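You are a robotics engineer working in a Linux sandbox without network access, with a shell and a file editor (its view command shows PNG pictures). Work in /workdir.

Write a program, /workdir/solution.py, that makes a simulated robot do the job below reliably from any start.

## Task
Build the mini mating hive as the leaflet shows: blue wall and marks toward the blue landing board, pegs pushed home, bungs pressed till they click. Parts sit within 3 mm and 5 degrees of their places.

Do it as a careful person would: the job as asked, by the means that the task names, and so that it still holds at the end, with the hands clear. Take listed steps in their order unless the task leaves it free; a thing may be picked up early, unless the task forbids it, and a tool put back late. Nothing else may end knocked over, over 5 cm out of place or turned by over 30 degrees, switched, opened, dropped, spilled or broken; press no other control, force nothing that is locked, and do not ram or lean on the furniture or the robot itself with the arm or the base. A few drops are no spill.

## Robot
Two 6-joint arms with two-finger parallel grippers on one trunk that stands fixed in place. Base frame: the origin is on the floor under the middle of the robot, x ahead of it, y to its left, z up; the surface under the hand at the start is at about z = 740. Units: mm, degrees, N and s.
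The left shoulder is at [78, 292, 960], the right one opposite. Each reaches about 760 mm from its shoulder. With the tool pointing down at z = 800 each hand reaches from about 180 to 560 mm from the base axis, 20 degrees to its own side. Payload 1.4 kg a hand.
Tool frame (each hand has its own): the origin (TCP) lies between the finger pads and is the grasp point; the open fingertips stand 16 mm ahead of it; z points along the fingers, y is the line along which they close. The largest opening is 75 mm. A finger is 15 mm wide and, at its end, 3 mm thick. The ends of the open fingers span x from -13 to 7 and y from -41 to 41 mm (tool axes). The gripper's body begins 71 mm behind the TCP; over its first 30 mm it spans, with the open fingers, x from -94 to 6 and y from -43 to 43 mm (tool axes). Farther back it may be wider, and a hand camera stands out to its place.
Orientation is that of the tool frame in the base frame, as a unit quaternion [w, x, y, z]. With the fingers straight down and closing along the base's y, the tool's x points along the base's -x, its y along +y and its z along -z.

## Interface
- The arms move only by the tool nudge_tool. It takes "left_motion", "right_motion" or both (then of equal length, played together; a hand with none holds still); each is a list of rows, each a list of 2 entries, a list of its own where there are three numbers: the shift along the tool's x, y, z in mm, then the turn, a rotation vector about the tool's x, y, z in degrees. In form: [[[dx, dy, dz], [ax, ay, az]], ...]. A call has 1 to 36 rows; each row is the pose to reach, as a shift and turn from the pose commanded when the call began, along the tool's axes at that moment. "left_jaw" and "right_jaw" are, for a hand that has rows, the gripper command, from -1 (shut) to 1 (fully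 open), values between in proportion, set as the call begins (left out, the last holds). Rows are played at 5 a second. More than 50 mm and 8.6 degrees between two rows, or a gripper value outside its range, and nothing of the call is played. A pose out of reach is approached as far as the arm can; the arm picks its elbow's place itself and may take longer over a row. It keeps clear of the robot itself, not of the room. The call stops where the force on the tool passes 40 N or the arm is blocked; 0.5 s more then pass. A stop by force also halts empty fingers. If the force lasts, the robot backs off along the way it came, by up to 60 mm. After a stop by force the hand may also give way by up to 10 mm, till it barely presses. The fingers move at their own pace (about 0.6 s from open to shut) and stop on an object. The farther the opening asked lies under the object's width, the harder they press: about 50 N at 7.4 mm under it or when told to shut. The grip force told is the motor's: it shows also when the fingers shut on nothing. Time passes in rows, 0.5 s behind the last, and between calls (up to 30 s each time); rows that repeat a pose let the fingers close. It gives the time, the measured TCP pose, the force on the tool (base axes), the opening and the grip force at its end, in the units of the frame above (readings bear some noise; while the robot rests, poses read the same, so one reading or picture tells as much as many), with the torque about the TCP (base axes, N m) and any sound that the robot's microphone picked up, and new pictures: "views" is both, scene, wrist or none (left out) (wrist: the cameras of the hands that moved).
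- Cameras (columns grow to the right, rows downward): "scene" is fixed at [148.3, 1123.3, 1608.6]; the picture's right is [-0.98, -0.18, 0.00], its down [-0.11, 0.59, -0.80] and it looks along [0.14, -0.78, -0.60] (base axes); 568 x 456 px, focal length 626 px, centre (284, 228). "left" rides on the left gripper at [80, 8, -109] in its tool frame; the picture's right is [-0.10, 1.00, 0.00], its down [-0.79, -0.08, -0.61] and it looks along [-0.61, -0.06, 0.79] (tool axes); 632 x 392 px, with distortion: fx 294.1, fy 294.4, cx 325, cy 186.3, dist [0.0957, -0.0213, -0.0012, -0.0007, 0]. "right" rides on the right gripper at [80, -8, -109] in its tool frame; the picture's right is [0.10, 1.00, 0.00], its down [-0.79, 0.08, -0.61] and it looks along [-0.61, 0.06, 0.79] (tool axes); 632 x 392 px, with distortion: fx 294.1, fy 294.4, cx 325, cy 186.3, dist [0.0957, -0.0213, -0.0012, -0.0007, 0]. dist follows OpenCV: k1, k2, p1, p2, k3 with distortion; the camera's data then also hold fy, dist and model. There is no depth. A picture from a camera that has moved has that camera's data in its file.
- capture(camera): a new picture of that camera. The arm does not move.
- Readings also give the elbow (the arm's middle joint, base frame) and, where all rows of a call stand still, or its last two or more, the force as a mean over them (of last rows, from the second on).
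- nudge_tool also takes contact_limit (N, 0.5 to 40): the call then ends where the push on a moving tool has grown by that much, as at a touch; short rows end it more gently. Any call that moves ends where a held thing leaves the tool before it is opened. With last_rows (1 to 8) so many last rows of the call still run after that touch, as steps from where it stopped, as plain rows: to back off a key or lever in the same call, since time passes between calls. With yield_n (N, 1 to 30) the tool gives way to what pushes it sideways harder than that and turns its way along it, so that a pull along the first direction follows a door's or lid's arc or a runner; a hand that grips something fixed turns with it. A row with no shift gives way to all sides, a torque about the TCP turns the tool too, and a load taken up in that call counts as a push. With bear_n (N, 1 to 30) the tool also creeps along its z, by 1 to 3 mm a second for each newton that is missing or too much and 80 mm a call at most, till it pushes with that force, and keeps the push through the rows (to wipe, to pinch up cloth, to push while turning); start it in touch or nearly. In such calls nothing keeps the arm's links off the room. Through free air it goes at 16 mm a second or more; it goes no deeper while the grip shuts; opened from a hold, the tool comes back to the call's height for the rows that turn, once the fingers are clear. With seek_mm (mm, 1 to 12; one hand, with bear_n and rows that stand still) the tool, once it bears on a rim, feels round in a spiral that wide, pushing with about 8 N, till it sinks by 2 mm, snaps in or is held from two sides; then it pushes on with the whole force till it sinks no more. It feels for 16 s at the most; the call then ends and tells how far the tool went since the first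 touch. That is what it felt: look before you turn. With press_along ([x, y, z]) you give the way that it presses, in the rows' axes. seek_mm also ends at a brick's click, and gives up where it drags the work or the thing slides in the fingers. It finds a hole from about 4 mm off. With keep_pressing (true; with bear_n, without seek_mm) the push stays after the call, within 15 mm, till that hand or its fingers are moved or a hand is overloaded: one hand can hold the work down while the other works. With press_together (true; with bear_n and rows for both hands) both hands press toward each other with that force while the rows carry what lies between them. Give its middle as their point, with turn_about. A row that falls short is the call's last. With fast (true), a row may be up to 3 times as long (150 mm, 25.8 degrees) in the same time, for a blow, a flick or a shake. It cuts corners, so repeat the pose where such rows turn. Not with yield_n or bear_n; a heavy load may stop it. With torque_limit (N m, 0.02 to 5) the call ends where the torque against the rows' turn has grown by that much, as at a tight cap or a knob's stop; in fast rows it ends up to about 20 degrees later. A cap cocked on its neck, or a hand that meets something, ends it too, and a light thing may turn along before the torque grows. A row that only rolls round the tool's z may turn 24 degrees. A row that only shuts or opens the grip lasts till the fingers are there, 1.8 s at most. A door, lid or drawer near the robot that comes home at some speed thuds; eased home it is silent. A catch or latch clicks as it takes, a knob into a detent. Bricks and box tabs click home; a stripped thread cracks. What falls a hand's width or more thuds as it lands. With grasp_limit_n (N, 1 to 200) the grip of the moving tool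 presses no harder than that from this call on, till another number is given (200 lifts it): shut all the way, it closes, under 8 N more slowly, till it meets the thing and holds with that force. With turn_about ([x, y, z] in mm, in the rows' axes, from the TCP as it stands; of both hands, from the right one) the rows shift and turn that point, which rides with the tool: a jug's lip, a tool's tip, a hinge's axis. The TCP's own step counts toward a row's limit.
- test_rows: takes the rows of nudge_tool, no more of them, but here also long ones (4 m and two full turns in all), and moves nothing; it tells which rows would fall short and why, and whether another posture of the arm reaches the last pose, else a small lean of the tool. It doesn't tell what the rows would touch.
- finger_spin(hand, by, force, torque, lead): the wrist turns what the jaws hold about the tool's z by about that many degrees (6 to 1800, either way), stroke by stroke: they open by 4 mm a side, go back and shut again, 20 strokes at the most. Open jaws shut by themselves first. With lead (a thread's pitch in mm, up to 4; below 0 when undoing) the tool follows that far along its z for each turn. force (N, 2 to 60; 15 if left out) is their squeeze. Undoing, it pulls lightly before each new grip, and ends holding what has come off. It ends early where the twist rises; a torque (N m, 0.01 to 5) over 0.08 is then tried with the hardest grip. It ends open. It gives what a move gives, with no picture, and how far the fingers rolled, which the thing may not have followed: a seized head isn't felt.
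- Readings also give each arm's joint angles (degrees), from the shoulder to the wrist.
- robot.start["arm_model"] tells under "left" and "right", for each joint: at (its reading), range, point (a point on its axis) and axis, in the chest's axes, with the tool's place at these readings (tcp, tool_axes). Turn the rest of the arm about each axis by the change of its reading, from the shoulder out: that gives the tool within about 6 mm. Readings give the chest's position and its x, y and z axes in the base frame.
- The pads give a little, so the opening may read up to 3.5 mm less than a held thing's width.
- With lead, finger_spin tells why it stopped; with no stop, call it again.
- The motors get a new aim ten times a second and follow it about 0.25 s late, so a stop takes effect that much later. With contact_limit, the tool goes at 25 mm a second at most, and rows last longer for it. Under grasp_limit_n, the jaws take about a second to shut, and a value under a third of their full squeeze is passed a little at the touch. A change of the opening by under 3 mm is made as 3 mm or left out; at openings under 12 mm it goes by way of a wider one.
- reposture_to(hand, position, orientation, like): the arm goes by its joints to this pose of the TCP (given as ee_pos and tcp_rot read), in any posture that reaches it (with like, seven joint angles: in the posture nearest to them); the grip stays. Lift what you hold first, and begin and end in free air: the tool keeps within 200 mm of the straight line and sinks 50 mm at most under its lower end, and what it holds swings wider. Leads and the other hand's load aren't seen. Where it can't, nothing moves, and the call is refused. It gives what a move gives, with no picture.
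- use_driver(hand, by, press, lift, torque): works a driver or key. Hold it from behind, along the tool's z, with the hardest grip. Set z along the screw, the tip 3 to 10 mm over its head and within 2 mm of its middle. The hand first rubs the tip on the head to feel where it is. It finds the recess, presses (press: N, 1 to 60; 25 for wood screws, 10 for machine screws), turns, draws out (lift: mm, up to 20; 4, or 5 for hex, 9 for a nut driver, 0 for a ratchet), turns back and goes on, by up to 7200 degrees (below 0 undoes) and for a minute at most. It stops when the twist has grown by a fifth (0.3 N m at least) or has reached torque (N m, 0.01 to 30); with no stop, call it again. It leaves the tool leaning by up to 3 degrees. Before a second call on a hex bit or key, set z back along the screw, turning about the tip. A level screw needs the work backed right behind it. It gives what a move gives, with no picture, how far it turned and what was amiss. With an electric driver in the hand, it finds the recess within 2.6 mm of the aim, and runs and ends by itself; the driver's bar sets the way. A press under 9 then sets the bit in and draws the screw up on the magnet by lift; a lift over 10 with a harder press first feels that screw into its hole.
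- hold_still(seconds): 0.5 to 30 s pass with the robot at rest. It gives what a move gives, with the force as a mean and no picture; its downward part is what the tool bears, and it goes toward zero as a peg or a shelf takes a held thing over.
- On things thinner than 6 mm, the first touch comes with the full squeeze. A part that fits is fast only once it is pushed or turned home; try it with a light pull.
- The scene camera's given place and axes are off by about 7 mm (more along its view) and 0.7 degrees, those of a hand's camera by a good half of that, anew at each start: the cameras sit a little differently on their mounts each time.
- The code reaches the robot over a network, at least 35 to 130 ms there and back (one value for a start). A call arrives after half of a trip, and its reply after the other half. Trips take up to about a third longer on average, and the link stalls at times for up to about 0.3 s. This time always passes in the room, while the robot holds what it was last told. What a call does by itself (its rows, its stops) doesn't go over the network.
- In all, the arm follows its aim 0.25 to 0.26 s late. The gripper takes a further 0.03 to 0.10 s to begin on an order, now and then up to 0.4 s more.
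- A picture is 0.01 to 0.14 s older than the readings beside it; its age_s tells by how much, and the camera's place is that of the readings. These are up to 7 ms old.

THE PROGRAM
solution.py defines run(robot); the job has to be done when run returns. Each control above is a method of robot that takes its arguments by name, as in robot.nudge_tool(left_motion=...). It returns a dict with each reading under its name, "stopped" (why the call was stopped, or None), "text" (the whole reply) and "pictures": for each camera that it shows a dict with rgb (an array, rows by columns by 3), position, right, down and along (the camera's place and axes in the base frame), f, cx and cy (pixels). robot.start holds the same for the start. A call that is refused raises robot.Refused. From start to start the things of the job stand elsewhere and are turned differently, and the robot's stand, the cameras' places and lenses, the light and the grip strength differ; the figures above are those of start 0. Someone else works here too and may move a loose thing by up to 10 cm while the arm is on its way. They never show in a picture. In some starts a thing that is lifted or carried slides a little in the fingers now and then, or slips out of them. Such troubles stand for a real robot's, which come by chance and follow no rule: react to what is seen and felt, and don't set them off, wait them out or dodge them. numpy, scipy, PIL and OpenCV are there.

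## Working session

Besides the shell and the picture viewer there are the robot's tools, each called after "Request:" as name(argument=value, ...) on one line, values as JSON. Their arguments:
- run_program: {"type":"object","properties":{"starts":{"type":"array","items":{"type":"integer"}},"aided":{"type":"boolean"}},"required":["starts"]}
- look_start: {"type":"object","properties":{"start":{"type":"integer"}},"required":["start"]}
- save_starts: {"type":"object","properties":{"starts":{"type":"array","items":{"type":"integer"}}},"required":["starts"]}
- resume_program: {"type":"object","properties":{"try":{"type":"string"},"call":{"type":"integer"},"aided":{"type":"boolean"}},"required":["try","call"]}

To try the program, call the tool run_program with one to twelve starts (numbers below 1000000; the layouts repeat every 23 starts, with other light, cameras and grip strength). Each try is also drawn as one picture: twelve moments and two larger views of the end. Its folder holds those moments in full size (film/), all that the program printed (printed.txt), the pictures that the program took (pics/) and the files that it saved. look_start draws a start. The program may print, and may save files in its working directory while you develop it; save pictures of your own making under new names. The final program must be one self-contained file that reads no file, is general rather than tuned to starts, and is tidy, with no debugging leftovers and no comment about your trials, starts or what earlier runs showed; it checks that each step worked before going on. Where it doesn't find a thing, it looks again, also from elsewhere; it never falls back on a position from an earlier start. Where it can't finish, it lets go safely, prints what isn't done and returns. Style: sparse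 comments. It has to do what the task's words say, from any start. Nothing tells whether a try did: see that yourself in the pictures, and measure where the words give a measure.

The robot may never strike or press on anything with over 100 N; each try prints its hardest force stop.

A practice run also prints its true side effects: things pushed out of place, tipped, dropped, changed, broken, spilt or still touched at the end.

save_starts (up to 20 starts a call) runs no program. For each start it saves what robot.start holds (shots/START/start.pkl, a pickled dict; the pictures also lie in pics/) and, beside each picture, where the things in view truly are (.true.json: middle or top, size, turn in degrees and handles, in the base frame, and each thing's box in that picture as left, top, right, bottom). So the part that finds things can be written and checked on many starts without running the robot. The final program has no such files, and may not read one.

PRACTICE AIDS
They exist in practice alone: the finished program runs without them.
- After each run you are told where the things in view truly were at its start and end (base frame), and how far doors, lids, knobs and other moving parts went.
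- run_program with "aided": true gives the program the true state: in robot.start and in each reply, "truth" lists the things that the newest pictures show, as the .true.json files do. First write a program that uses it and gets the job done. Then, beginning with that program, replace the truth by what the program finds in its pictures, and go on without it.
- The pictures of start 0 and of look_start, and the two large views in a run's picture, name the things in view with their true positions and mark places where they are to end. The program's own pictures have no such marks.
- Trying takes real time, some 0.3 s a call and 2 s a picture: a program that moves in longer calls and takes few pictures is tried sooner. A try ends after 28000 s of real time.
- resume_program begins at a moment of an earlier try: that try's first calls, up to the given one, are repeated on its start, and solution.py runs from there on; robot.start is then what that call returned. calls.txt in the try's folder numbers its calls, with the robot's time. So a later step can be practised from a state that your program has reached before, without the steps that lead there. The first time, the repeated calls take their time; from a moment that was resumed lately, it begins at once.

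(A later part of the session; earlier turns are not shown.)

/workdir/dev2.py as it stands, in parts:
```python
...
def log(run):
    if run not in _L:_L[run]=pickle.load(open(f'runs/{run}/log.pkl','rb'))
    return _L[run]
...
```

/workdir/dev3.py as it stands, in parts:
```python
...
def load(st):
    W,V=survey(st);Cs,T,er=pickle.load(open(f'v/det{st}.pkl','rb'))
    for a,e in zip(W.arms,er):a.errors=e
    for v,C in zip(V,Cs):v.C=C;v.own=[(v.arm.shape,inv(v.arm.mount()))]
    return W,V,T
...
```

```bash
cd /workdir && sed -n '/^# -* grasps/,$p' src/g_space.py; sed -n '26,260p' src/j_route.py
```

```text
# ---------------------------------------------------------------- grasps

PAD = np.array([(x, 0, z) for z in np.arange(15, -14, -2.) for x in np.arange(5.5, -26, -2) if x > -5.8 - .75 * (16 - z)])
HAND_CORNERS = np.array([(6.5, 0, 16), (-9, 0, 16), (-97, 47, -64), (9, 47, -64), (104, 28, -90)]).T
FINGER_PLAY, HOVER = 9.5, 55.


def backed(distance):
    return pose([0, 0, -distance])


def skewing(skew):
    """A hard to reach part is pinched with the hand leaning out or twisted; it swings square as the fingers close."""
    return pose([0, 0, 10], rot([skew[0], 0, skew[1]])) @ pose([0, 0, -10])


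def skewed_width(width, skew):
    return width / np.cos(norm(skew) * RAD) + 16 * np.tan(norm(skew) * RAD)


def fits_round(shape, poses, widths):
    """Whether the open hand can come to these poses without touching the part."""
    rooms = [clearance(hand_boxes(poses @ backed(d), widths + FINGER_PLAY), placed(np.eye(4), shape.blocks), 3) for d in (0, 15, 35)]
    return np.min(rooms, 0) > 1.2


@functools.lru_cache(None)
def grasps_of(shape):
    """Tool poses in the part's frame, with the width they pinch, a cost for how badly they hold and the block between the pads."""
    found = []
    for (axis, block, rounded), angle, flip in itertools.product(shape.grips, range(0, 360, 15), (1, -1)):
        centre, half, y = block[:3], block[3:], np.eye(3)[axis] * flip
        z = rot(np.eye(3)[axis] * angle) @ np.eye(3)[axis - 1]
        x = np.cross(y, z)
        across = abs(x) @ half
        for offset in np.linspace(-across, across, 2 * int(np.clip(across / 3.5, 2, 7)) + 1)[1:-1]:
            line = centre + offset * x + np.arange(-150, 150.)[:, None] * z
            inside = line[(abs(line - centre) <= half + .01).all(1)]
            for depth in [d for d in (4 if len(inside) < 8 or half[axis] > 8 else 5.5, 8, 12, 17, 25) if d < len(inside) + 6 and len(inside)]:
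                T = pose(inside[0] + (depth - 16) * z, np.c_[x, y, z])
                touch = apply(T, PAD)
                touch = touch[(abs(touch - centre) <= half + .01).all(1)]
                sideways = (touch - centre)[:, 1 - axis]
                if len(touch) >= 7 and (not rounded or min(sideways.max(), -sideways.min()) > 2.4):
                    lever = norm(touch.mean(0) - shape.weight_centre)
                    cost = 14 / len(touch) + 2 / norm(touch.std(0)) + (lever / 70) ** 2 + .15 * (angle % 90 > 0) + .8 * (depth == 5.5)
                    found.append((T, 2 * half[axis], cost, block))
    poses, widths, costs, blocks = map(np.array, zip(*found))
    keep = fits_round(shape, poses, widths) & (costs < 5)
    return poses[keep], widths[keep], costs[keep], blocks[keep]


@functools.lru_cache(None)
def skew_costs(shape, skew):
    """What a skew adds to the cost of each grasp; infinite where a pad would miss its face, or the part would roll over rather than square."""
    poses, widths, costs, blocks = grasps_of(shape)
    if not any(skew):
        return 0 * costs
    tools = poses @ skewing(skew)
    pads = PAD @ tools[:, :3, :3].transpose(0, 2, 1) + (tools[:, :3, 3] - blocks[:, :3])[:, None]
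    half, faces = widths[:, None] / 2, blocks[:, 3:].sum(1, keepdims=True) - blocks[:, 3:]
    usable = (abs(poses[:, :3, :3] @ [skew[0], 0, skew[1]]) < np.arctan(.7 * abs(faces / half - 1)) / RAD + 5.5).all(1)
    usable &= fits_round(shape, tools, skewed_width(widths, skew))
    for side in (.5, -.5):
        travel = (side * widths[:, None] - (pads * poses[:, None, :3, 1]).sum(2)) / np.cos(norm(skew) * RAD)
        usable &= (abs(pads + travel[..., None] * tools[:, None, :3, 1]) <= blocks[:, None, 3:] + .1).all(2).sum(1) >= 6
    return np.where(usable, 2 + norm(skew) * (5 + costs) / 30 + abs(skew[0] / 15) ** 3 + bool(skew[1]) * shape.radius / 40, np.inf)


def purchase(shape, tool):
    """How many points of a pad bear on a part, with the tool at this pose in the part's frame."""
    points = apply(tool, PAD)
    return max(((abs(points - block[:3]) <= block[3:] + 4 * np.eye(3)[axis]).all(1).sum() for axis, block, _ in shape.grips if abs(tool[axis, 1]) > .7), default=99)


def way_between(T, end):
    """The motions that take a part from a pose part of the way, and all the way, to another."""
    return np.array([blend(T, end, .4), end]) @ inv(T)


def lifting(height):
    return way_between(np.eye(4), pose(height * UP))


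def reach_costs(hand, tools, widths, out, leeway=0):
    """The strain of holding a part with the tool at these poses, of backing off, and of taking the part along a way out."""
    x, y, z, height = (tools[..., 2, k, None] for k in range(4))
    lowest = (height + x * HAND_CORNERS[0] + z * HAND_CORNERS[2] - abs(y) * np.maximum(HAND_CORNERS[1], (widths[:, None] + FINGER_PLAY) / 2 + 3)).min(-1)
    costs, chosen = np.full(lowest.shape, np.inf), (lowest > TABLE_Z + .8 - leeway / 2) & (z[..., 0] < .5)
    costs[chosen] = strain(hand.angles_for(tools[chosen]))
    chosen = np.isfinite(costs)
    costs[chosen] += (strain(hand.angles_for(tools[chosen] @ backed(HOVER))) + strain(hand.angles_for(out[1] @ tools[chosen]))) / 3
    return costs


def crowding(hand, tools, widths, out, obstacles, leeway=0):
    """A cost for how little room the hand has at these poses and on its ways to them."""
    room = np.full(len(tools), 8.)
    for moved, back, extra in ((np.eye(4), 0, 0), (np.eye(4), 18, 1), (np.eye(4), HOVER, 6), (out[0], 0, 1), (out[1], 0, 3)):
        alive = np.flatnonzero(room > .8)
        q = hand.angles_for(moved @ tools[alive] @ backed(back))
        room[alive] = np.minimum(room[alive], arm_room(hand, q, widths[alive] + FINGER_PLAY, obstacles, 8 + extra) - extra + leeway)
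    return np.where(room > .8, 3 / np.maximum(room, .8) - .375, np.inf)


def hold_costs(hand, Ts, poses, widths, out, obstacles, extra=0, leeway=0):
    """For each grasp the least cost over these alternative poses of the part, and which pose has it."""
    tools = Ts[:, None] @ poses
    costs = reach_costs(hand, tools, widths, out, leeway) + extra
    i, j = np.nonzero(np.isfinite(costs))
    costs[i, j] += crowding(hand, tools[i, j], widths[j], out, obstacles, leeway)
    return costs.min(0), costs.argmin(0)
SKEWS = [SQUARE] + [(lean * s, turn * s) for lean, turn in ((8, 0), (14, 0), (0, 15), (14, 14), (14, -14), (20, 0), (26, 0), (0, 30), (22, 22), (22, -22), (32, 0))
                    for s in (1, -1)]
Grasp = collections.namedtuple("Grasp", "pose width skew", defaults=(SQUARE,))
Move = collections.namedtuple("Move", "cost grasp kind details", defaults=(np.inf, None, None, None))
DETOUR = 6.


def cheapest(moves):
    return min([Move(), *moves], key=lambda move: move.cost)


def draw(costs, count, replace=False):
    """Indices of cheap entries, with some dearer ones among them."""
    if replace:
        chance = np.exp(costs.min() - costs)
        return rng.choice(len(costs), count, p=chance / chance.sum())
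    return np.argsort(costs + rng.uniform(0, 2, len(costs)))[:min(count, np.isfinite(costs).sum())]


def way_out(shape, T, way, obstacles):
    """The shift that takes a part at this pose clear of its surroundings."""
    shifts = np.arange(20, 160, 5.)[:, None] * way + 15 * UP * (1 - way[2])
    return shifts[np.argmax(clearance(placed(np.array([pose(shift) @ T for shift in shifts]), shape.blocks), obstacles, 12) > 11)]


def hover_shift(shape, base, seat, obstacles):
    return base[:3, :3] @ seat.hover if seat.hover else way_out(shape, base @ seat.pose, base[:3, :3] @ seat.way, obstacles)


@functools.lru_cache(None)
def meeting_poses(hand):
    Ts = np.tile(np.eye(4), (6000, 1, 1))
    Ts[:, :3, 3] = rng.uniform([270, -200, 880], [460, 200, 1010], (len(Ts), 3))
    Ts[:, :3, :3] = Rotation.from_euler("ZYZ", rng.uniform([-130, 80, -180], [130, 180, 180], (len(Ts), 3)), degrees=True).as_matrix()
    return Ts[strain(hand.angles_for(Ts)) < 1.5]


class Planner:
    """Weighs three moves for a held part: to its seat, to the other hand, or down on the table for a new grasp."""

    def __init__(self, site, part, seat, unfilled):
        self.site, self.part, self.shape, floor = site, part, part.shape, site.floor.T
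        self.poses, self.widths, self.costs, _ = grasps_of(part.shape)
        for tried in site.tried[part]:
            unlike = ((inv(tried) @ part.shape.turns[:, None] @ self.poses - np.eye(4)) / [.5, .5, .5, 12]) ** 2
            self.costs = self.costs + 2.5 * np.exp(-unlike.sum((2, 3)).min(0))
        planned = [placed(floor @ s.pose, site.named(s.name)[0].shape.blocks) for s in unfilled]
        self.obstacles = site.obstacles(part)
        self.at_seat = joined([self.obstacles] + planned[:[s is seat for s in unfilled].index(True)])
        self.at_end = joined([self.obstacles] + planned)
        self.endings = list(itertools.product(seat.drops, part.shape.turns))
        self.goals = np.array([floor @ pose(seat.way * drop) @ seat.pose @ turn for drop, turn in self.endings])
        home, tilt = floor @ seat.pose, floor[:3, :3] @ [-seat.tilt, 0, 0]
        self.out = way_between(home, pose(home[:3, 3] + hover_shift(part.shape, floor, seat, self.at_seat), rot(tilt) @ home[:3, :3]))
        self.seating = {hand: self.costs + self.seat_costs(hand, self.poses, self.widths)[0] for hand in site.hands}

    def seat_costs(self, hand, poses, widths, leeway=0):
        costs, endings = hold_costs(hand, self.goals, poses, widths, self.out, self.at_seat, [[drop / 14] for drop, _ in self.endings], leeway)
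        slant, wrist_lever = 1 + poses[:, 2, 2], norm((poses @ [-44, 0, -240, 1])[:, :2], axis=1)
        return costs + {"cup": 6 * slant, "bung": 6 * slant + (wrist_lever / 72) ** 6}.get(self.part.name, 0), endings

    def pick_costs(self, hand, T, obstacles, skew=SQUARE, chosen=slice(None), leeway=0):
        Ts, poses = T @ self.shape.turns, self.poses[chosen]
        costs, turns = hold_costs(hand, Ts, poses @ skewing(skew), skewed_width(self.widths[chosen], skew),
                                  lifting(way_out(self.shape, T, UP, obstacles)[2]), obstacles, skew_costs(self.shape, skew)[chosen], leeway)
        if any(skew) and self.part.parent in self.site.bases[1:]:
            costs += self.binding((Ts[turns] @ poses)[:, :3, :3] @ [skew[0], 0, skew[1]])
        if skew[1]:
            k = np.flatnonzero(np.isfinite(costs))
            twisted = pose(4 * UP) @ Ts[turns[k]] @ poses[k] @ skewing(skew) @ inv(poses[k])
            costs[k[clearance(placed(twisted, self.shape.blocks), obstacles) < -1]] = np.inf
        return costs, turns

    def binding(self, swings):
        """A cost for swinging the part in its rack. Tipped away from the rack's middle, it would jam and take the rack along."""
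        rack = self.part.parent
        outward = self.part.T[:3, 3] - apply(rack.T, rack.shape.weight_centre)
        return DETOUR / 2 + .8 * abs(swings[:, 2]) + np.maximum(np.cross(swings, UP) @ outward, 0) / 25

    def first_move(self, aside=False, leeway=0):
        """The hand and the move that begins with the best grasp on the lying part."""
        best = Move()
        for skew in SKEWS:
            if best.cost < norm(skew) / 5 + 5:
                break
            options = [(hand, *self.pick_costs(hand, self.part.T, self.obstacles, skew, leeway=leeway)) for hand in self.site.hands]
            for kind in ("seat", "tip")[aside:]:
                for hand, costs, turns in options:
                    total = costs + (self.seating[hand] if kind == "seat" else self.costs + 6 * DETOUR)
                    move = Move(total.min(), total.argmin(), kind)
                    if kind == "tip" and best.cost > (costs + self.costs).min() + DETOUR + 2:
                        move = cheapest([move, self.detour(hand, self.poses, self.widths, costs + self.costs, aside)])
                    if move.cost < best.cost:
                        k = move.grasp
                        best = move._replace(grasp=Grasp(self.shape.turns[turns[k]] @ self.poses[k], self.widths[k], skew), details=hand)
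        return best if best.kind or leeway else self.first_move(aside, 2)

    def next_move(self, hand, aside=False):
        """What a hand does best with the part as it now holds it."""
        poses, widths = inv(self.part.local)[None], np.array([hand.width])
        (cost,), (ending,) = self.seat_costs(hand, poses, widths, 1.5)
        direct = Move(np.inf if aside else cost, 0, "seat", self.endings[ending])
        best = direct if direct.cost < DETOUR + 2 else cheapest([direct, self.detour(hand, poses, widths, np.zeros(1), aside)])
        return best if best.cost < (4.4 if self.shape.radius < 30 else 5.5) * DETOUR else self.tipping(hand) or best

    def detour(self, hand, poses, widths, spent, aside):
        """Failing a promising move, the other hand takes the part anyhow."""
        taker = self.site.other(hand)
        best = cheapest([self.laying(hand, poses, widths, spent), Move() if aside else self.passing(hand, poses, widths, spent, self.seating[taker])])
        anyhow = self.roundabout(taker) + aside * 1.5 * DETOUR
        return best if best.cost < spent.min() + anyhow.min() + DETOUR else cheapest([best, self.passing(hand, poses, widths, spent, anyhow)])

    def roundabout(self, hand):
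        """For each grasp a guess at what it costs to seat the part by way of the other hand."""
        taker = self.site.other(hand)
        needed = self.poses[np.argsort(self.seating[taker])[:12], :3, 3]
        in_the_way = np.exp(-(cdist(self.poses[:, :3, 3], needed) / 35) ** 2).mean(1)
        return self.costs + min(self.seating[taker].min(), DETOUR + 2) + 1.5 * DETOUR + 5 * in_the_way + len(self.site.tried[self.part]) / 2

    def passing(self, giver, poses, widths, spent, onward):
        """spent and onward are the costs of the giver's grasps and of the taker's."""
        taker = self.site.other(giver)
        if not np.isfinite(spent.min() + onward.min()):
            return Move()
        i, j, k = np.unique([draw(spent / 2, 2500, True), draw(onward / 2, 2500, True), rng.integers(len(self.shape.turns), size=2500)], axis=1)
        between, room, least = inv(poses[i]) @ self.shape.turns[k] @ self.poses[j], np.full(len(i), 8.), 2 if giver.load else 3
        room[between[:, 2, 2] > .95 - .5 * (norm(between[:, :3, 3], axis=1) < 70)] = 0
        for width in np.unique(widths[i]):
            for giver_back, taker_back in ((0, 0), (0, 20), (20, 0), (0, HOVER), (HOVER, 0)):
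                alive = np.flatnonzero((room > least) & (widths[i] == width))
                room[alive] = np.minimum(room[alive], clearance(hand_boxes(between[alive] @ backed(taker_back), self.widths[j[alive]] + FINGER_PLAY),
                                                                hand_boxes(backed(giver_back), width + FINGER_PLAY), 20) - 5 * (giver_back + taker_back > 20))
        pair_costs = np.where(room > least, spent[i] + onward[j] + 8 / np.maximum(room, 1) - 1, np.inf)
        pairs, Ts = draw(pair_costs, 50), meeting_poses(giver)
        over_hive = np.maximum(1.5 - norm(Ts[:, :2, 3] - self.site.floor.T[:2, 3], axis=1) / 150, 0)
        costs = strain(giver.angles_for(Ts)) + strain(giver.angles_for(Ts @ backed(HOVER))) / 3 + (Ts[:, 2, 3] - 880) / 150 + over_hive
        costs = costs + pair_costs[pairs, None] + reach_costs(taker, (Ts[:, None] @ between[pairs]), self.widths[j[pairs]], lifting(0)).T
        for n, m in zip(*np.unravel_index(draw(costs.ravel() * 4, 60), costs.shape)):
            p, T = pairs[n], Ts[m]
            giving = arm_boxes(giver, giver.angles_for(np.array([T, T @ backed(HOVER)])), widths[i[p]] + FINGER_PLAY)
            taking = arm_boxes(taker, taker.angles_for(np.array([T @ between[p] @ backed(d) for d in (0, HOVER)])), self.widths[j[p]] + FINGER_PLAY)
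            load = placed((T @ inv(poses[i[p]]))[None], self.shape.blocks)
            links_only = [(boxes[0][0, -3:], boxes[1][0, -3:]) for boxes in (giving, taking)]
            if min(clearance(boxes, self.obstacles).min() for boxes in (giving, taking, load)) > 22 and min(
                    clearance(taking, links_only[0]).min(), clearance(giving, links_only[1]).min(), clearance(load, joined(links_only))[0]) > 12:
                return Move(costs[n, m] + DETOUR - 1, i[p], "pass", (T, Grasp(self.shape.turns[k[p]] @ self.poses[j[p]], self.widths[j[p]])))
        return Move()

    def free_spots(self):
        """Places on the table with room for the part, each with a cost."""
        radius, outline = self.shape.radius, self.site.outline.astype(np.float32)
        spots = np.array([pose([x, y, 0]) for x in range(220, 621, 20) for y in range(-600, 601, 20)
                          if cv2.pointPolygonTest(outline, (x, y), True) > min(radius, 80) + 15])
        free = clearance(placed(spots, extent(0, 0, 0, 0, 880, TABLE_Z + 2)[None]), [part[self.at_end[0][:, 2, 3] > TABLE_Z - 20] for part in self.at_end], 150)
        merit, chosen = np.minimum(free - radius, 75) - norm(abs(spots[:, :2, 3]) - [330, 150], axis=1) / 8, []
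        for k in np.argsort(-merit):
            if free[k] > min(radius, 20) + 12 and len(chosen) < 7 and all(norm(spots[k] - spots[c]) > 90 for c in chosen):
                chosen.append(k)
        return [(spots[k], (merit.max() - merit[k]) / 60) for k in chosen]

    def tipping(self, hand):
        """The part is set on the table as low as it can be held, and may tip over there."""
        moves, shape, local = [], self.shape, self.part.local
        for (spot, cost), yaw, pitch, roll in itertools.product(self.free_spots, range(-120, 121, 40), (0, 25, 50, 75), (-90, -45, 0, 45, 90)):
            T = pose(R=facing(yaw, pitch, roll)) @ local
            middle = apply(T, shape.weight_centre)
            height = middle[2] - apply(T, shape.vertices)[:, 2].min()
            T = spot @ pose((TABLE_Z + height) * UP - middle) @ T
            moves.append(Move(cost + height / 10, 0, "lay", T))
        tools, widths = np.reshape([move.details for move in moves], (-1, 4, 4)) @ inv(local), np.full(len(moves), hand.width)
        costs = reach_costs(hand, tools, widths, lifting(25))
        moves = [move._replace(cost=move.cost + cost) for move, cost in zip(moves, costs)]
        for move in sorted(moves, key=lambda move: move.cost)[:min(60, np.isfinite(costs).sum())]:
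            roomy = clearance(placed((pose(10 * UP) @ move.details)[None], shape.blocks), self.obstacles)[0] > 5
            if roomy and crowding(hand, (move.details @ inv(local))[None], widths[:1], lifting(25), self.obstacles)[0] < np.inf:
                return move
        return None

    def layings(self):
        """Poses on free parts of the table, and an estimate of the cost of going on from each."""
        shape = self.shape
        entries = [(spot @ pose(R=rz(yaw)) @ rest, 15 / tip + cost)
                   for spot, cost in self.free_spots for rest, tip in shape.rests if tip > 13 for yaw in np.arange(0, 360, 30) + rng.uniform(0, 30)]
        Ts, costs = np.reshape([T for T, _ in entries], (-1, 4, 4)), np.array([cost for _, cost in entries])
        roomy = clearance(placed(pose(10 * UP) @ Ts, shape.blocks), self.at_end) > 8
        Ts, costs, onward = Ts[roomy], costs[roomy], np.full(roomy.sum(), 3 * DETOUR)
        for hand, turn in itertools.product(self.site.hands, shape.turns[::max(len(shape.turns) // 2, 1)]):
            k = draw(self.seating[hand], 70)
            onward = np.minimum(onward, (reach_costs(hand, (Ts @ turn)[:, None] @ self.poses[k], self.widths[k], lifting(25)) + self.seating[hand][k]).min(1, initial=np.inf))
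        return Ts, costs, onward

    def laying(self, hand, poses, widths, spent):
        (Ts, costs, onward), chosen, moves = self.layings, draw(spent, 50), []
        if not len(chosen) or not len(Ts):
            return Move()
        table = reach_costs(hand, Ts[:, None] @ poses[chosen], widths[chosen], lifting(25)) + spent[chosen] + costs[:, None]
        n, k = np.unravel_index(draw(3 * (table + onward[:, None]).ravel(), 400), table.shape)
        here = table[n, k]
        k = chosen[k]
        here += crowding(hand, Ts[n] @ poses[k], widths[k], lifting(25), self.obstacles)
        order = draw(3 * (here + onward[n]), 400)
        for m in order[np.sort(np.unique(n[order], return_index=True)[1])][:10]:
            if here[m] + onward[n[m]] + DETOUR + .5 < cheapest(moves).cost:
                moves.append(Move(here[m] + self.cost_from(Ts[n[m]]) + DETOUR, k[m], "lay", Ts[n[m]]))
        return cheapest(moves)

    def cost_from(self, T):
        """The cost of going on with a part that lies at this pose: straight to its seat, or with any grasp and another detour."""
        best = 4.5 * DETOUR
        for direct, hand in itertools.product((True, False), self.site.hands):
            onward = self.seating[hand] if direct else self.roundabout(hand) + 1
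            some = draw(onward, 150 if direct else 400)
            if onward.min() < best:
                best = min(best, (self.pick_costs(hand, T, self.at_end, SQUARE, some)[0] + onward[some]).min(initial=np.inf))
        return best
```

```bash
cd /workdir && ls runs/027_start28/pics | head -8; ls runs/027_start28/pics | wc -l; ls runs/027_start41/pics | wc -l; cat pv.py; sed -n '/^def load_state/,$p' src/z_log.py; cat det2.py | head -60; cat src/e_world.py
```

```text
000_left.json
000_left.png
000_right.json
000_right.png
000_scene.json
000_scene.png
004_left.json
004_left.png
250
610
# pv.py RUN call:cam[:x0,y0,x1,y1] ... -> v/a.png
exec(open('dev2.py').read())
run=sys.argv[1];L={o['n']:o for o in log2(run)};ims=[]
for a in sys.argv[2:]:
    w=a.split(':');n=int(w[0]);cam={'l':'left','r':'right','s':'scene'}[w[1]]
    while cam not in L[n]['pictures']:n-=1
    im=pic(run,L[n],cam);im=im['rgb'] if isinstance(im,dict) else im;im=im[:,:,::-1]
    if len(w)>2:x0,y0,x1,y1=map(int,w[2].split(','));im=im[y0:y1,x0:x1]
    s=min(760/im.shape[1],480/im.shape[0]);im=cv2.resize(im,None,fx=s,fy=s,interpolation=cv2.INTER_CUBIC);cv2.putText(im,f'{n}{w[1]}',(5,20),0,.7,(0,255,255),2)
    ims.append(np.pad(im,((0,480-im.shape[0]),(0,760-im.shape[1]),(0,0))))
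if len(ims)>1 and len(ims)%2:ims.append(ims[0]*0)
cv2.imwrite('v/a.png',ims[0] if len(ims)==1 else np.vstack([np.hstack(ims[r:r+2]) for r in range(0,len(ims),2)]))
def load_state(B, s):
    things = B.hands + B.world.bodies
    at = lambda k: None if k is None else things[k]
    B.world.P, B.outline = s["P"], s["outline"]
    B.room.shape = room_shape(B.outline)
    B.certainty = {at(k): v for k, v in s["certainty"].items()}
    B.unfilled, B.seated = list(SEATS[len(SEATS) - s["unfilled"]:]), {at(k): v for k, v in s["seated"].items()}
    for b, (p, T, known) in zip(B.world.bodies, s["bodies"]):
        b.parent, b.local, b.known = at(p), T, known
    for h, d, v in zip(B.hands, s["hands"], s["samples"]):
        h.__dict__.update({**d, "load": at(d["load"]), "cached": None})
        B.samples[h] = View.__new__(View)
        B.samples[h].__dict__.update(v)
    DEV["n"] = s["n"]
    B.racked = {p: (p.parent, p.local) for p in B.parts if p.parent in B.bases[1:]}


def resume(B):
    import glob
    q = np.r_[B.hands[0].q, B.hands[1].q]
    best = min(((abs(np.r_[s["hands"][0]["q"], s["hands"][1]["q"]] - q).max(), -int(f.split("/")[-2][:3]), f) for f in glob.glob("/workdir/runs/0[12][0-9]*/cp*.pk") + glob.glob("/workdir/runs/0[3-9]*/cp*.pk") + glob.glob("/workdir/runs/1*/cp*.pk")
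                if int(f.split("/")[-2][:3]) >= 19 for s in [pickle.load(open(f, "rb"))]))
    load_state(B, pickle.load(open(best[2], "rb")))
    say("resumed", best)
# det2.py layouts : production survey code on the saved survey pictures; writes v/det2_N.pkl
exec(open('dry.py').read().split("def nudge")[0])
def surveyed(st,stock=True):
    run=f'0{11+(st>11)}_start{st}';L=log2(run);f=Fake(st);f.start=L[0];B=Builder(f);V=[];DEV.update(file=None,path=f'v/det2_{st}.txt',n=0,t=0)
    for o in L[:-1]:
        for a in B.hands:
            r=o['kw'].get(a.name+'_motion')
            if r:a.command=inverse(a.side,forward(a.side,a.command)@twist(np.r_[r[-1][0],r[-1][1]]))
            a.read(o)
        for a in B.hands:
            if a.name in o['pictures']:
                v=View(pic(run,o,a.name),a,[h.posture for h in B.hands])
                if o['n']==0:B.samples[a]=v;B.world.find_fingers(a,v)
                else:V.append(v)
    assert all(any(B.calibrate(v) for v in B.floor_views(V) if v.arm is h) for h in B.hands)
    if stock:assert B.find_racks(V);B.take_stock(V)
    return B,V
if __name__=='__main__':
    for st in map(int,sys.argv[1:]):
        t=time.time();B,V=surveyed(st);old=pickle.load(open(f'v/det{st}.pkl','rb'))[1];out=[]
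        for b,n in zip(B.world.bodies,NAMES):
            twins=[m for m in NAMES if m.rstrip('0123')==n.rstrip('0123')]
            d=min(difference(b.shape,old[m],b.T) for m in twins) if b.known else (999,0)
            if n not in('room','leaflet') and (d[0]>4 or d[1]>6 or B.certainty[b]<.7):out.append(f'{n}:{B.certainty[b]*100:.0f}'+(f'({d[0]:.0f}/{d[1]:.0f})' if d[0]>4 or d[1]>6 else ''))
        pickle.dump(([v.arm.name for v in V],{n:b.T for b,n in zip(B.world.bodies,NAMES)},[h.errors for h in B.hands],B.outline),open(f'v/det2_{st}.pkl','wb'))
        print(st,round(time.time()-t),*out,flush=True)

# ---------------------------------------------------------------- what is known: a Kalman filter over arms and parts

LYING, LOOSE, SLIP = np.array([1, 1, 0, 0, 0, .6]), np.array([1, 1, 1, 2, 2, 2]), np.array([1, .05, 1, .1, 1.5, .1])
DOUBTFUL, LIKELY, FAINT = .62, .45, .27


class Body:
    """A part. Its pose is kept relative to a parent: the room (None), a hand or another part."""

    def __init__(self, world, name, shape, loose=True):
        self.world, self.name, self.shape, self.loose, self.slot = world, name, shape, loose, world.allot(6)
        self.parent, self.local, self.known, self.least = None, np.eye(4), False, LIKELY
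        world.bodies.append(self)

    @property
    def T(self):
        return self.local if self.parent is None else self.parent.T @ self.local

    def jacobian(self):
        J = np.zeros((6, len(self.world.P))) if self.parent is None else self.parent.jacobian()
        J[:, self.slot] += adjoint(self.T)
        return J

    def loosen(self, spread, frame=None):
        """Adds uncertainty along the axes of a frame; by default the room's, at the body's origin."""
        A = adjoint(inv(self.T) @ (pose(self.T[:3, 3]) if frame is None else frame))
        self.world.P[self.slot, self.slot] += A @ np.diag(np.square(spread)) @ A.T

    def shake(self, amount):
        """Allows for its having been moved: in the fingers, over the table or anyhow."""
        if isinstance(self.parent, ArmModel):
            self.loosen(SLIP * amount, self.parent.T)
        else:
            self.loosen((LOOSE if self.loose else LYING) * amount)

    def attach(self, parent):
        T, J, P = self.T, self.jacobian(), self.world.P
        F = np.eye(len(P))
        F[self.slot] = adjoint(inv(T)) @ (J if parent is None else J - parent.jacobian())
        self.world.P = F @ P @ F.T
        self.parent, self.local = parent, T if parent is None else inv(parent.T) @ T

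    def reset(self, T, spread, parent=None, frame=None):
        self.parent, self.local = parent, T if parent is None else inv(parent.T) @ T
        self.world.P[self.slot] = self.world.P[:, self.slot] = 0
        self.known, self.least = True, LIKELY
        self.loosen(spread, frame)


class ArmModel:
    """Where a hand and its camera truly are, given the motor readings."""
    OFFSET, BASE, PLAY, MOUNT, DRIFT = (slice(k, k + 6) for k in range(0, 30, 6))
    DRIFT_SPREAD = np.array([.07, .06, .06, .1, .1, .12])
    PLAY_SCALE = np.array([.2, 3, 3, .4, .6, .8])

    def __init__(self, world, name):
        self.world, self.name, self.side = world, name, 1 if name == "left" else -1
        self.slot, self.origin = world.allot(30), pose([60, 300 * self.side, 960])
        self.errors = np.r_[np.zeros(6), 0, 0, -2, 0, -.6, 0, -.19, -.19, -.07, -.09, -.15, -.13, np.zeros(12)]
        spread = np.r_[.8, .9, 1.2, 3.5, 2, 2.5, 5, 5, 4, .5, .5, .2, [.05] * 6, 2.5, 2.5, 4.5, .3, .3, .3, self.DRIFT_SPREAD]
        usual, mix = np.array([15., 20, 85, 75, 90, 15]), np.eye(30)
        mix[6:9, :6] = -(adjoint(pose(-forward(self.side, usual)[:3, 3])) @ joint_twists(self.side, usual))[:3]
        world.P[self.slot, self.slot] = mix @ np.diag(spread ** 2) @ mix.T
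        self.q, self.command, self.play, self.opening, self.cached = None, None, np.zeros(6), 75., None

    def read(self, reply):
        q = np.delete(reply[self.name + "_joint angles"], 2)
        T = pose(reply[self.name + "_ee_pos"], quaternion_matrix(reply[self.name + "_tcp_rot"]))
        J = adjoint(inv(T)) @ joint_twists(self.side, q)
        weight = 1 / np.square([.12, .12, .12, .06, .06, .06])
        q = q + np.linalg.solve(J.T * weight @ J + np.eye(6) / .04 ** 2, J.T @ (weight * untwist(inv(forward(self.side, q)) @ T)))
        if self.command is None:
            self.command = self.q = q
        least, most = (np.tanh((self.command - q + stray) / self.PLAY_SCALE) for stray in (-.2, .2))
        self.assume(q, np.clip((self.link - q) / self.errors[self.PLAY], least, most), reply[self.name + "_gripper_width"])

    @property
    def link(self):
        """The readings less the play in the gears."""
        return self.q + self.errors[self.PLAY] * self.play

    def assume(self, q, play, opening):
        moved = np.maximum(abs(q + self.errors[self.PLAY] * play - self.link) - .04, 0)
        kept = np.exp(-moved / 30 - .05 * min(moved.max(), 2))
        drift = np.arange(len(self.world.P))[self.slot][self.DRIFT]
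        self.errors[self.DRIFT] *= kept
        self.world.P[drift] *= kept[:, None]
        self.world.P[:, drift] *= kept
        self.world.P[drift, drift] += (1 - kept ** 2) * self.DRIFT_SPREAD ** 2
        self.q, self.play, self.opening, self.cached = q, play, opening, None

    def true_angles(self, q, play):
        e, pitch, roll = self.errors, (q[..., 1:4].sum(-1) - 180) * RAD, (q[..., 4] - 90) * RAD
        q = q + e[self.OFFSET] + e[self.PLAY] * play + e[self.DRIFT]
        q[..., 3] -= np.sin(pitch) * (.35 + .25 * np.cos(roll))
        q[..., 4] -= np.sin(roll) * np.cos(pitch) * .28
        return q

    def base(self):
        return self.origin @ twist(self.errors[self.BASE]) @ inv(self.origin)

    def tool_at(self, q, play=0):
        return self.base() @ forward(self.side, self.true_angles(q, play))

    def angles_for(self, T, play=0):
        """Motor angles that truly bring the tool to T."""
        goal = inverse(self.side, inv(self.base()) @ T)
        q = goal - self.errors[self.OFFSET]
        return q + goal - self.true_angles(q, play)

    @property
    def T(self):
        if self.cached is None:
            self.cached = self.tool_at(self.q, self.play)
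        return self.cached

    def mount(self):
        return camera_mount(self.side) @ twist(self.errors[self.MOUNT])

    def camera(self):
        return self.T @ self.mount()

    def jacobian(self, of_camera=False):
        J, own = np.zeros((6, len(self.world.P))), np.zeros((6, 30))
        own[:, self.OFFSET] = own[:, self.DRIFT] = adjoint(self.base()) @ joint_twists(self.side, self.true_angles(self.q, self.play))
        own[:, self.PLAY] = own[:, self.OFFSET] * self.play
        own[:, self.BASE] = adjoint(self.origin)
        if of_camera:
            own[:, self.MOUNT] = adjoint(self.camera())
        J[:, self.slot] = own
        return J

    @property
    def shape(self):
        return gripper_shape(self.side, self.opening)


class World:
    SLACK = np.square([.1, .1, .1, .05, .05, .05])

    def __init__(self):
        self.P, self.bodies, self.arms = np.zeros((0, 0)), [], []

    def allot(self, size):
        self.P = np.pad(self.P, (0, size))
        return slice(len(self.P) - size, len(self.P))

    def state(self):
        return [a.errors.copy() for a in self.arms], [b.local for b in self.bodies]

    def set_state(self, state, change):
        for arm, errors in zip(self.arms, state[0]):
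            arm.errors, arm.cached = errors + change[arm.slot], None
        for body, local in zip(self.bodies, state[1]):
            body.local = local @ twist(change[body.slot])

    def snapshot(self):
        return self.state(), self.P.copy(), [(b.parent, b.known, b.least) for b in self.bodies]

    def restore(self, snapshot):
        self.P = snapshot[1].copy()
        self.set_state(snapshot[0], np.zeros(len(self.P)))
        for body, standing in zip(self.bodies, snapshot[2]):
            body.parent, body.known, body.least = standing

    def constrain(self, A, values, spread):
        """Takes in that A @ (change of state) should be these values."""
        PA = self.P @ A.T
        gain = PA @ np.linalg.inv(A @ PA + np.diag(np.square(spread)))
        self.set_state(self.state(), gain @ values)
        self.P = self.P - gain @ PA.T

    def recall(self, view=None):
        """Puts the arms as they were in a view, or as they are now."""
        for k, arm in enumerate(self.arms):
            arm.assume(*(view.postures[k] if view else arm.posture))

    def in_view(self, arm, view):
        eye = inv(arm.camera())
        return [t for t in self.arms + [b for b in self.bodies if b.known] if view.may_show(t.shape, eye @ t.T)]

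    def observe(self, arm, view, wanted, least=None):
        """Fits the filter to the edges in a picture. Returns (share of edges found, their number) for each thing."""
        things, start = self.in_view(arm, view), self.state()
        shapes = [thing.shape for thing in things]
        result, used = {}, [t for t in things if t in wanted]
        while used:
            scores, change, shrink = self.fit_edges(arm, view, things, shapes, used, start)
            result.update(scores)
            wrong = [t for t in used if scores[t][0] < (least or t.least) and scores[t][1] >= 8]
            if not wrong:
                self.P = self.P - shrink
                self.P = (self.P + self.P.T) / 2
                break
            used = [t for t in used if t not in wrong]
            self.set_state(start, 0 * change)
        return result

    def fit_edges(self, arm, view, things, shapes, used, start):
        n, change, slack = 6 * len(used), np.zeros(len(self.P)), np.zeros(6 * len(used))
        belief, limit = None, 30.
        while True:
            eye, J = inv(arm.camera()), arm.jacobian(of_camera=True)
            A = np.vstack([adjoint(inv(t.T)) @ (t.jacobian() - J) for t in used])
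            prior = A @ self.P @ A.T + np.diag(np.tile(self.SLACK, len(used)))
            belief = prior if belief is None else belief
            items = [(shape, eye @ t.T) for shape, t in zip(shapes, things)]
            order, matches, widest = [things.index(t) for t in used], [], 0
            for k, e in enumerate(view.edges(items, order, eye[:3, 2], 6. if limit > 8 else 4.)):
                part = slice(6 * k, 6 * k + 6)
                if len(e) >= 8:
                    j = view.jacobian(e, items[order[k]][1])
                    spread = np.clip(1.5 * np.sqrt(((j @ belief[part, part]) * j).sum(1)), 1.2, limit / 2)
                    widest = max(widest, np.median(spread))
                    matches.append((used[k], part, j, spread, view.scan(e, np.ceil(2 * np.percentile(spread, 80)))))
            here = A @ change
            y, scores = here + slack, {t: (0., 0) for t in used}
            for narrowing in (1., .7, .5, .35):
                H, b = np.zeros((n, n)), np.zeros(n)
                for thing, part, j, spread, scan in matches:
                    expected = j @ (y - here)[part]
                    place, strength = nearest_steps(scan, expected, np.maximum(spread * narrowing, 1))
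                    scale = np.maximum(spread * narrowing * .6, .45)
                    weight = strength / (scale ** 2 + (place - expected) ** 2) / 4
                    H[part, part], b[part] = j.T * weight @ j, j.T @ (weight * (place + j @ here[part]))
                    scores[thing] = (np.mean((abs(place - expected) < .9) & (strength > 0)), len(j))
                solver = np.linalg.inv(np.eye(n) + H @ prior)
                y = prior @ solver @ b
            change = self.P @ A.T @ solver @ b
            slack = y - A @ change
            self.set_state(start, change)
            if widest < 1.6 and np.abs(y - here).max() < 1.5 or limit < 2.5:
                return scores, change, self.P @ A.T @ solver @ H @ A @ self.P
            belief, limit = 9 * prior @ solver + .1 * belief, min(limit, 2 * widest + 2) * .6

    def find_fingers(self, arm, view):
        """Corrects the camera's place on the hand from the outline of the fingers."""
        T, grid = inv(arm.mount()), np.arange(-13.5, 14, 1.5)
        e = view.edges([(arm.shape, T)], [0], -T[:3, 2], 6.)[0]
        dark = cv2.GaussianBlur(((view.rgb.max(2) < 80) & (np.ptp(view.rgb, axis=2) < 20)).astype(np.float32), (0, 0), 2)
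        shifts = np.array(list(itertools.product(grid, repeat=3)))
        uv, outward = view.pixels(apply(T, e.points) + shifts[:, None]), 3 * e.normal * np.where(e.inside[:, :1], 1, -1)
        best = shifts[(sample(dark, uv - outward) - sample(dark, uv + outward)).mean(1).argmax()]
        A = np.eye(len(self.P))[arm.slot][arm.MOUNT][:3]
        self.constrain(A, -best, [1.2, 1.2, 1.5])
        self.observe(arm, view, [arm], LIKELY)
```

```bash
cd /workdir && sed -n '1,/def nudge/p' dry.py | head -40; cat dev2.py | head -30; grep -n "def short" -A3 src/z_log.py | head; python3 - <<'E'
import pickle
f=open('/workdir/runs/027_start28/log.pk','rb'); L=[]
try:
    while 1: L.append(pickle.load(f))
except EOFError: pass
for o in L[104:111]:
    print(o['n'], [t for t in o.get('truth',[]) if 'long' in str(t)][:1])
E
```

```text
import os,sys;os.environ['OPENBLAS_NUM_THREADS']='1'
exec(open('dev3.py').read())
import glob
for f in sorted(glob.glob('src/[i-m]_*.py'))+['src/z_log.py']:exec(compile(open(f).read(),f,'exec'))
NAMES='room leaflet floor wall_rack frame_rack small_rack blue green orange long0 long1 frame0 frame1 frame2 frame3 lid cover cup ladder screen yellow white bung0 bung1 peg0 peg1'.split()
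class Fake:
    def __init__(s,st):s.start=start(st)
class Refused(Exception):pass
Fake.Refused=Refused
def nudge(self,rows,opening=None,**k):
import sys,pickle,json,inspect,time,os
os.environ['OPENBLAS_NUM_THREADS']='1'
for f in ('a_geom','b_shape','c_parts','d_view','e_world','f_find','g_space','h_hand'):exec(compile(open(f'src/{f}.py').read(),f,'exec'))
np.set_printoptions(precision=2,suppress=True,linewidth=200)
_L={}
def log(run):
    if run not in _L:_L[run]=pickle.load(open(f'runs/{run}/log.pkl','rb'))
    return _L[run]
def start(s): return pickle.load(open(f'shots/{s}/start.pkl','rb'))
def truth(start):
    T={}
    for t in json.load(open(f'shots/{start%23}/pics/000_scene.true.json'))['things']:T.setdefault(t['name'],[]).append(t)
    return T
def defaults(f): return {k:v.default for k,v in inspect.signature(f).parameters.items()}
def overlay(v,items,scale=2,col=(0,255,0),up=None):
    im=cv2.resize(v.rgb,None,fx=scale,fy=scale,interpolation=cv2.INTER_CUBIC)
    for s in v.edges(items,range(len(items)),v.camera[2,:3],3. if scale<2.5 else 2.):
        for p in s.uv: cv2.circle(im,tuple(np.round(((p+.5)*scale-.5)*16).astype(int)),8,col,-1,cv2.LINE_AA,4)
    return im
def rectify(v,T,axis,h,a0,a1,b0,b1,s=4):
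    A,B=np.meshgrid(np.arange(a0*s,a1*s+1)/s,np.arange(b1*s,b0*s-1,-1)/s);P=np.stack([A,B,A*0+h],-1)[...,AXIS_ORDER[axis]]
    uv=v.pixels(apply(T,P)).astype(np.float32);return cv2.remap(v.rgb,uv[...,0],uv[...,1],cv2.INTER_CUBIC)
def br(im,g=.7): return (255*(im/255)**g).astype(np.uint8)
exec('def grid'+open('dev.py').read().split('def grid')[1].split('PLY=')[0].replace('rgb=False','rgb=True'))
def R4(v,T,axis,h,a0,a1,b0,b1,s=4,st=10): return grid(br(rectify(v,T,axis,h,a0,a1,b0,b1,s)),a0,a1,b0,b1,s,st)
def shapefit(build,obs,fixed=(),Rs=(4,3,2,2),psig=3.,p0=None,verbose=True):
    """obs: dict(v, T=cam<-model, sig=pose prior, cam=[other items], g=group sharing one model pose shift)"""
    p0=dict(p0 or defaults(build));p=dict(p0);keys=[k for k in p if k not in fixed and isinstance(p[k],(int,float))];n=len(keys)
    gs={}
    for ob in obs: ob.setdefault('g',id(ob));gs.setdefault(ob['g'],len(gs));ob['x']=np.zeros(6);ob.setdefault('T0',ob['T'])
12:def short(b):
13-    return "".join(w[:3] for w in b.name.split()[:1]) + (b.name[-4] if "rack" in b.name else "") + str(b.world.bodies.index(b) - 6 if b.name in ("long wall", "frame", "peg", "bung") else "")
14-
15-
104 [{'name': 'long side wall', 'centre': [494.0, 261.0, 812.0], 'size': [236.0, 5.0, 114.0], 'yaw': -98.0, 'tilt': 28, 'foot_top_z': [728.0, 895.0]}]
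105 [{'name': 'long side wall', 'centre': [494.0, 261.0, 812.0], 'size': [236.0, 5.0, 114.0], 'yaw': -98.0, 'tilt': 28, 'foot_top_z': [728.0, 895.0]}]
106 [{'name': 'long side wall', 'centre': [494.0, 261.0, 812.0], 'size': [236.0, 5.0, 114.0], 'yaw': -98.0, 'tilt': 28, 'foot_top_z': [728.0, 895.0]}]
107 [{'name': 'long side wall', 'centre': [494.0, 261.0, 812.0], 'size': [236.0, 5.0, 114.0], 'yaw': -98.0, 'tilt': 28, 'foot_top_z': [728.0, 895.0]}]
108 [{'name': 'long side wall', 'centre': [494.0, 261.0, 812.0], 'size': [236.0, 5.0, 114.0], 'yaw': -98.0, 'tilt': 28, 'foot_top_z': [728.0, 895.0]}]
109 [{'name': 'long side wall', 'centre': [494.0, 261.0, 812.0], 'size': [236.0, 5.0, 114.0], 'yaw': -98.0, 'tilt': 28, 'foot_top_z': [728.0, 895.0]}]
110 [{'name': 'long side wall', 'centre': [494.0, 261.0, 812.0], 'size': [236.0, 5.0, 114.0], 'yaw': -98.0, 'tilt': 28, 'foot_top_z': [728.0, 895.0]}]
```

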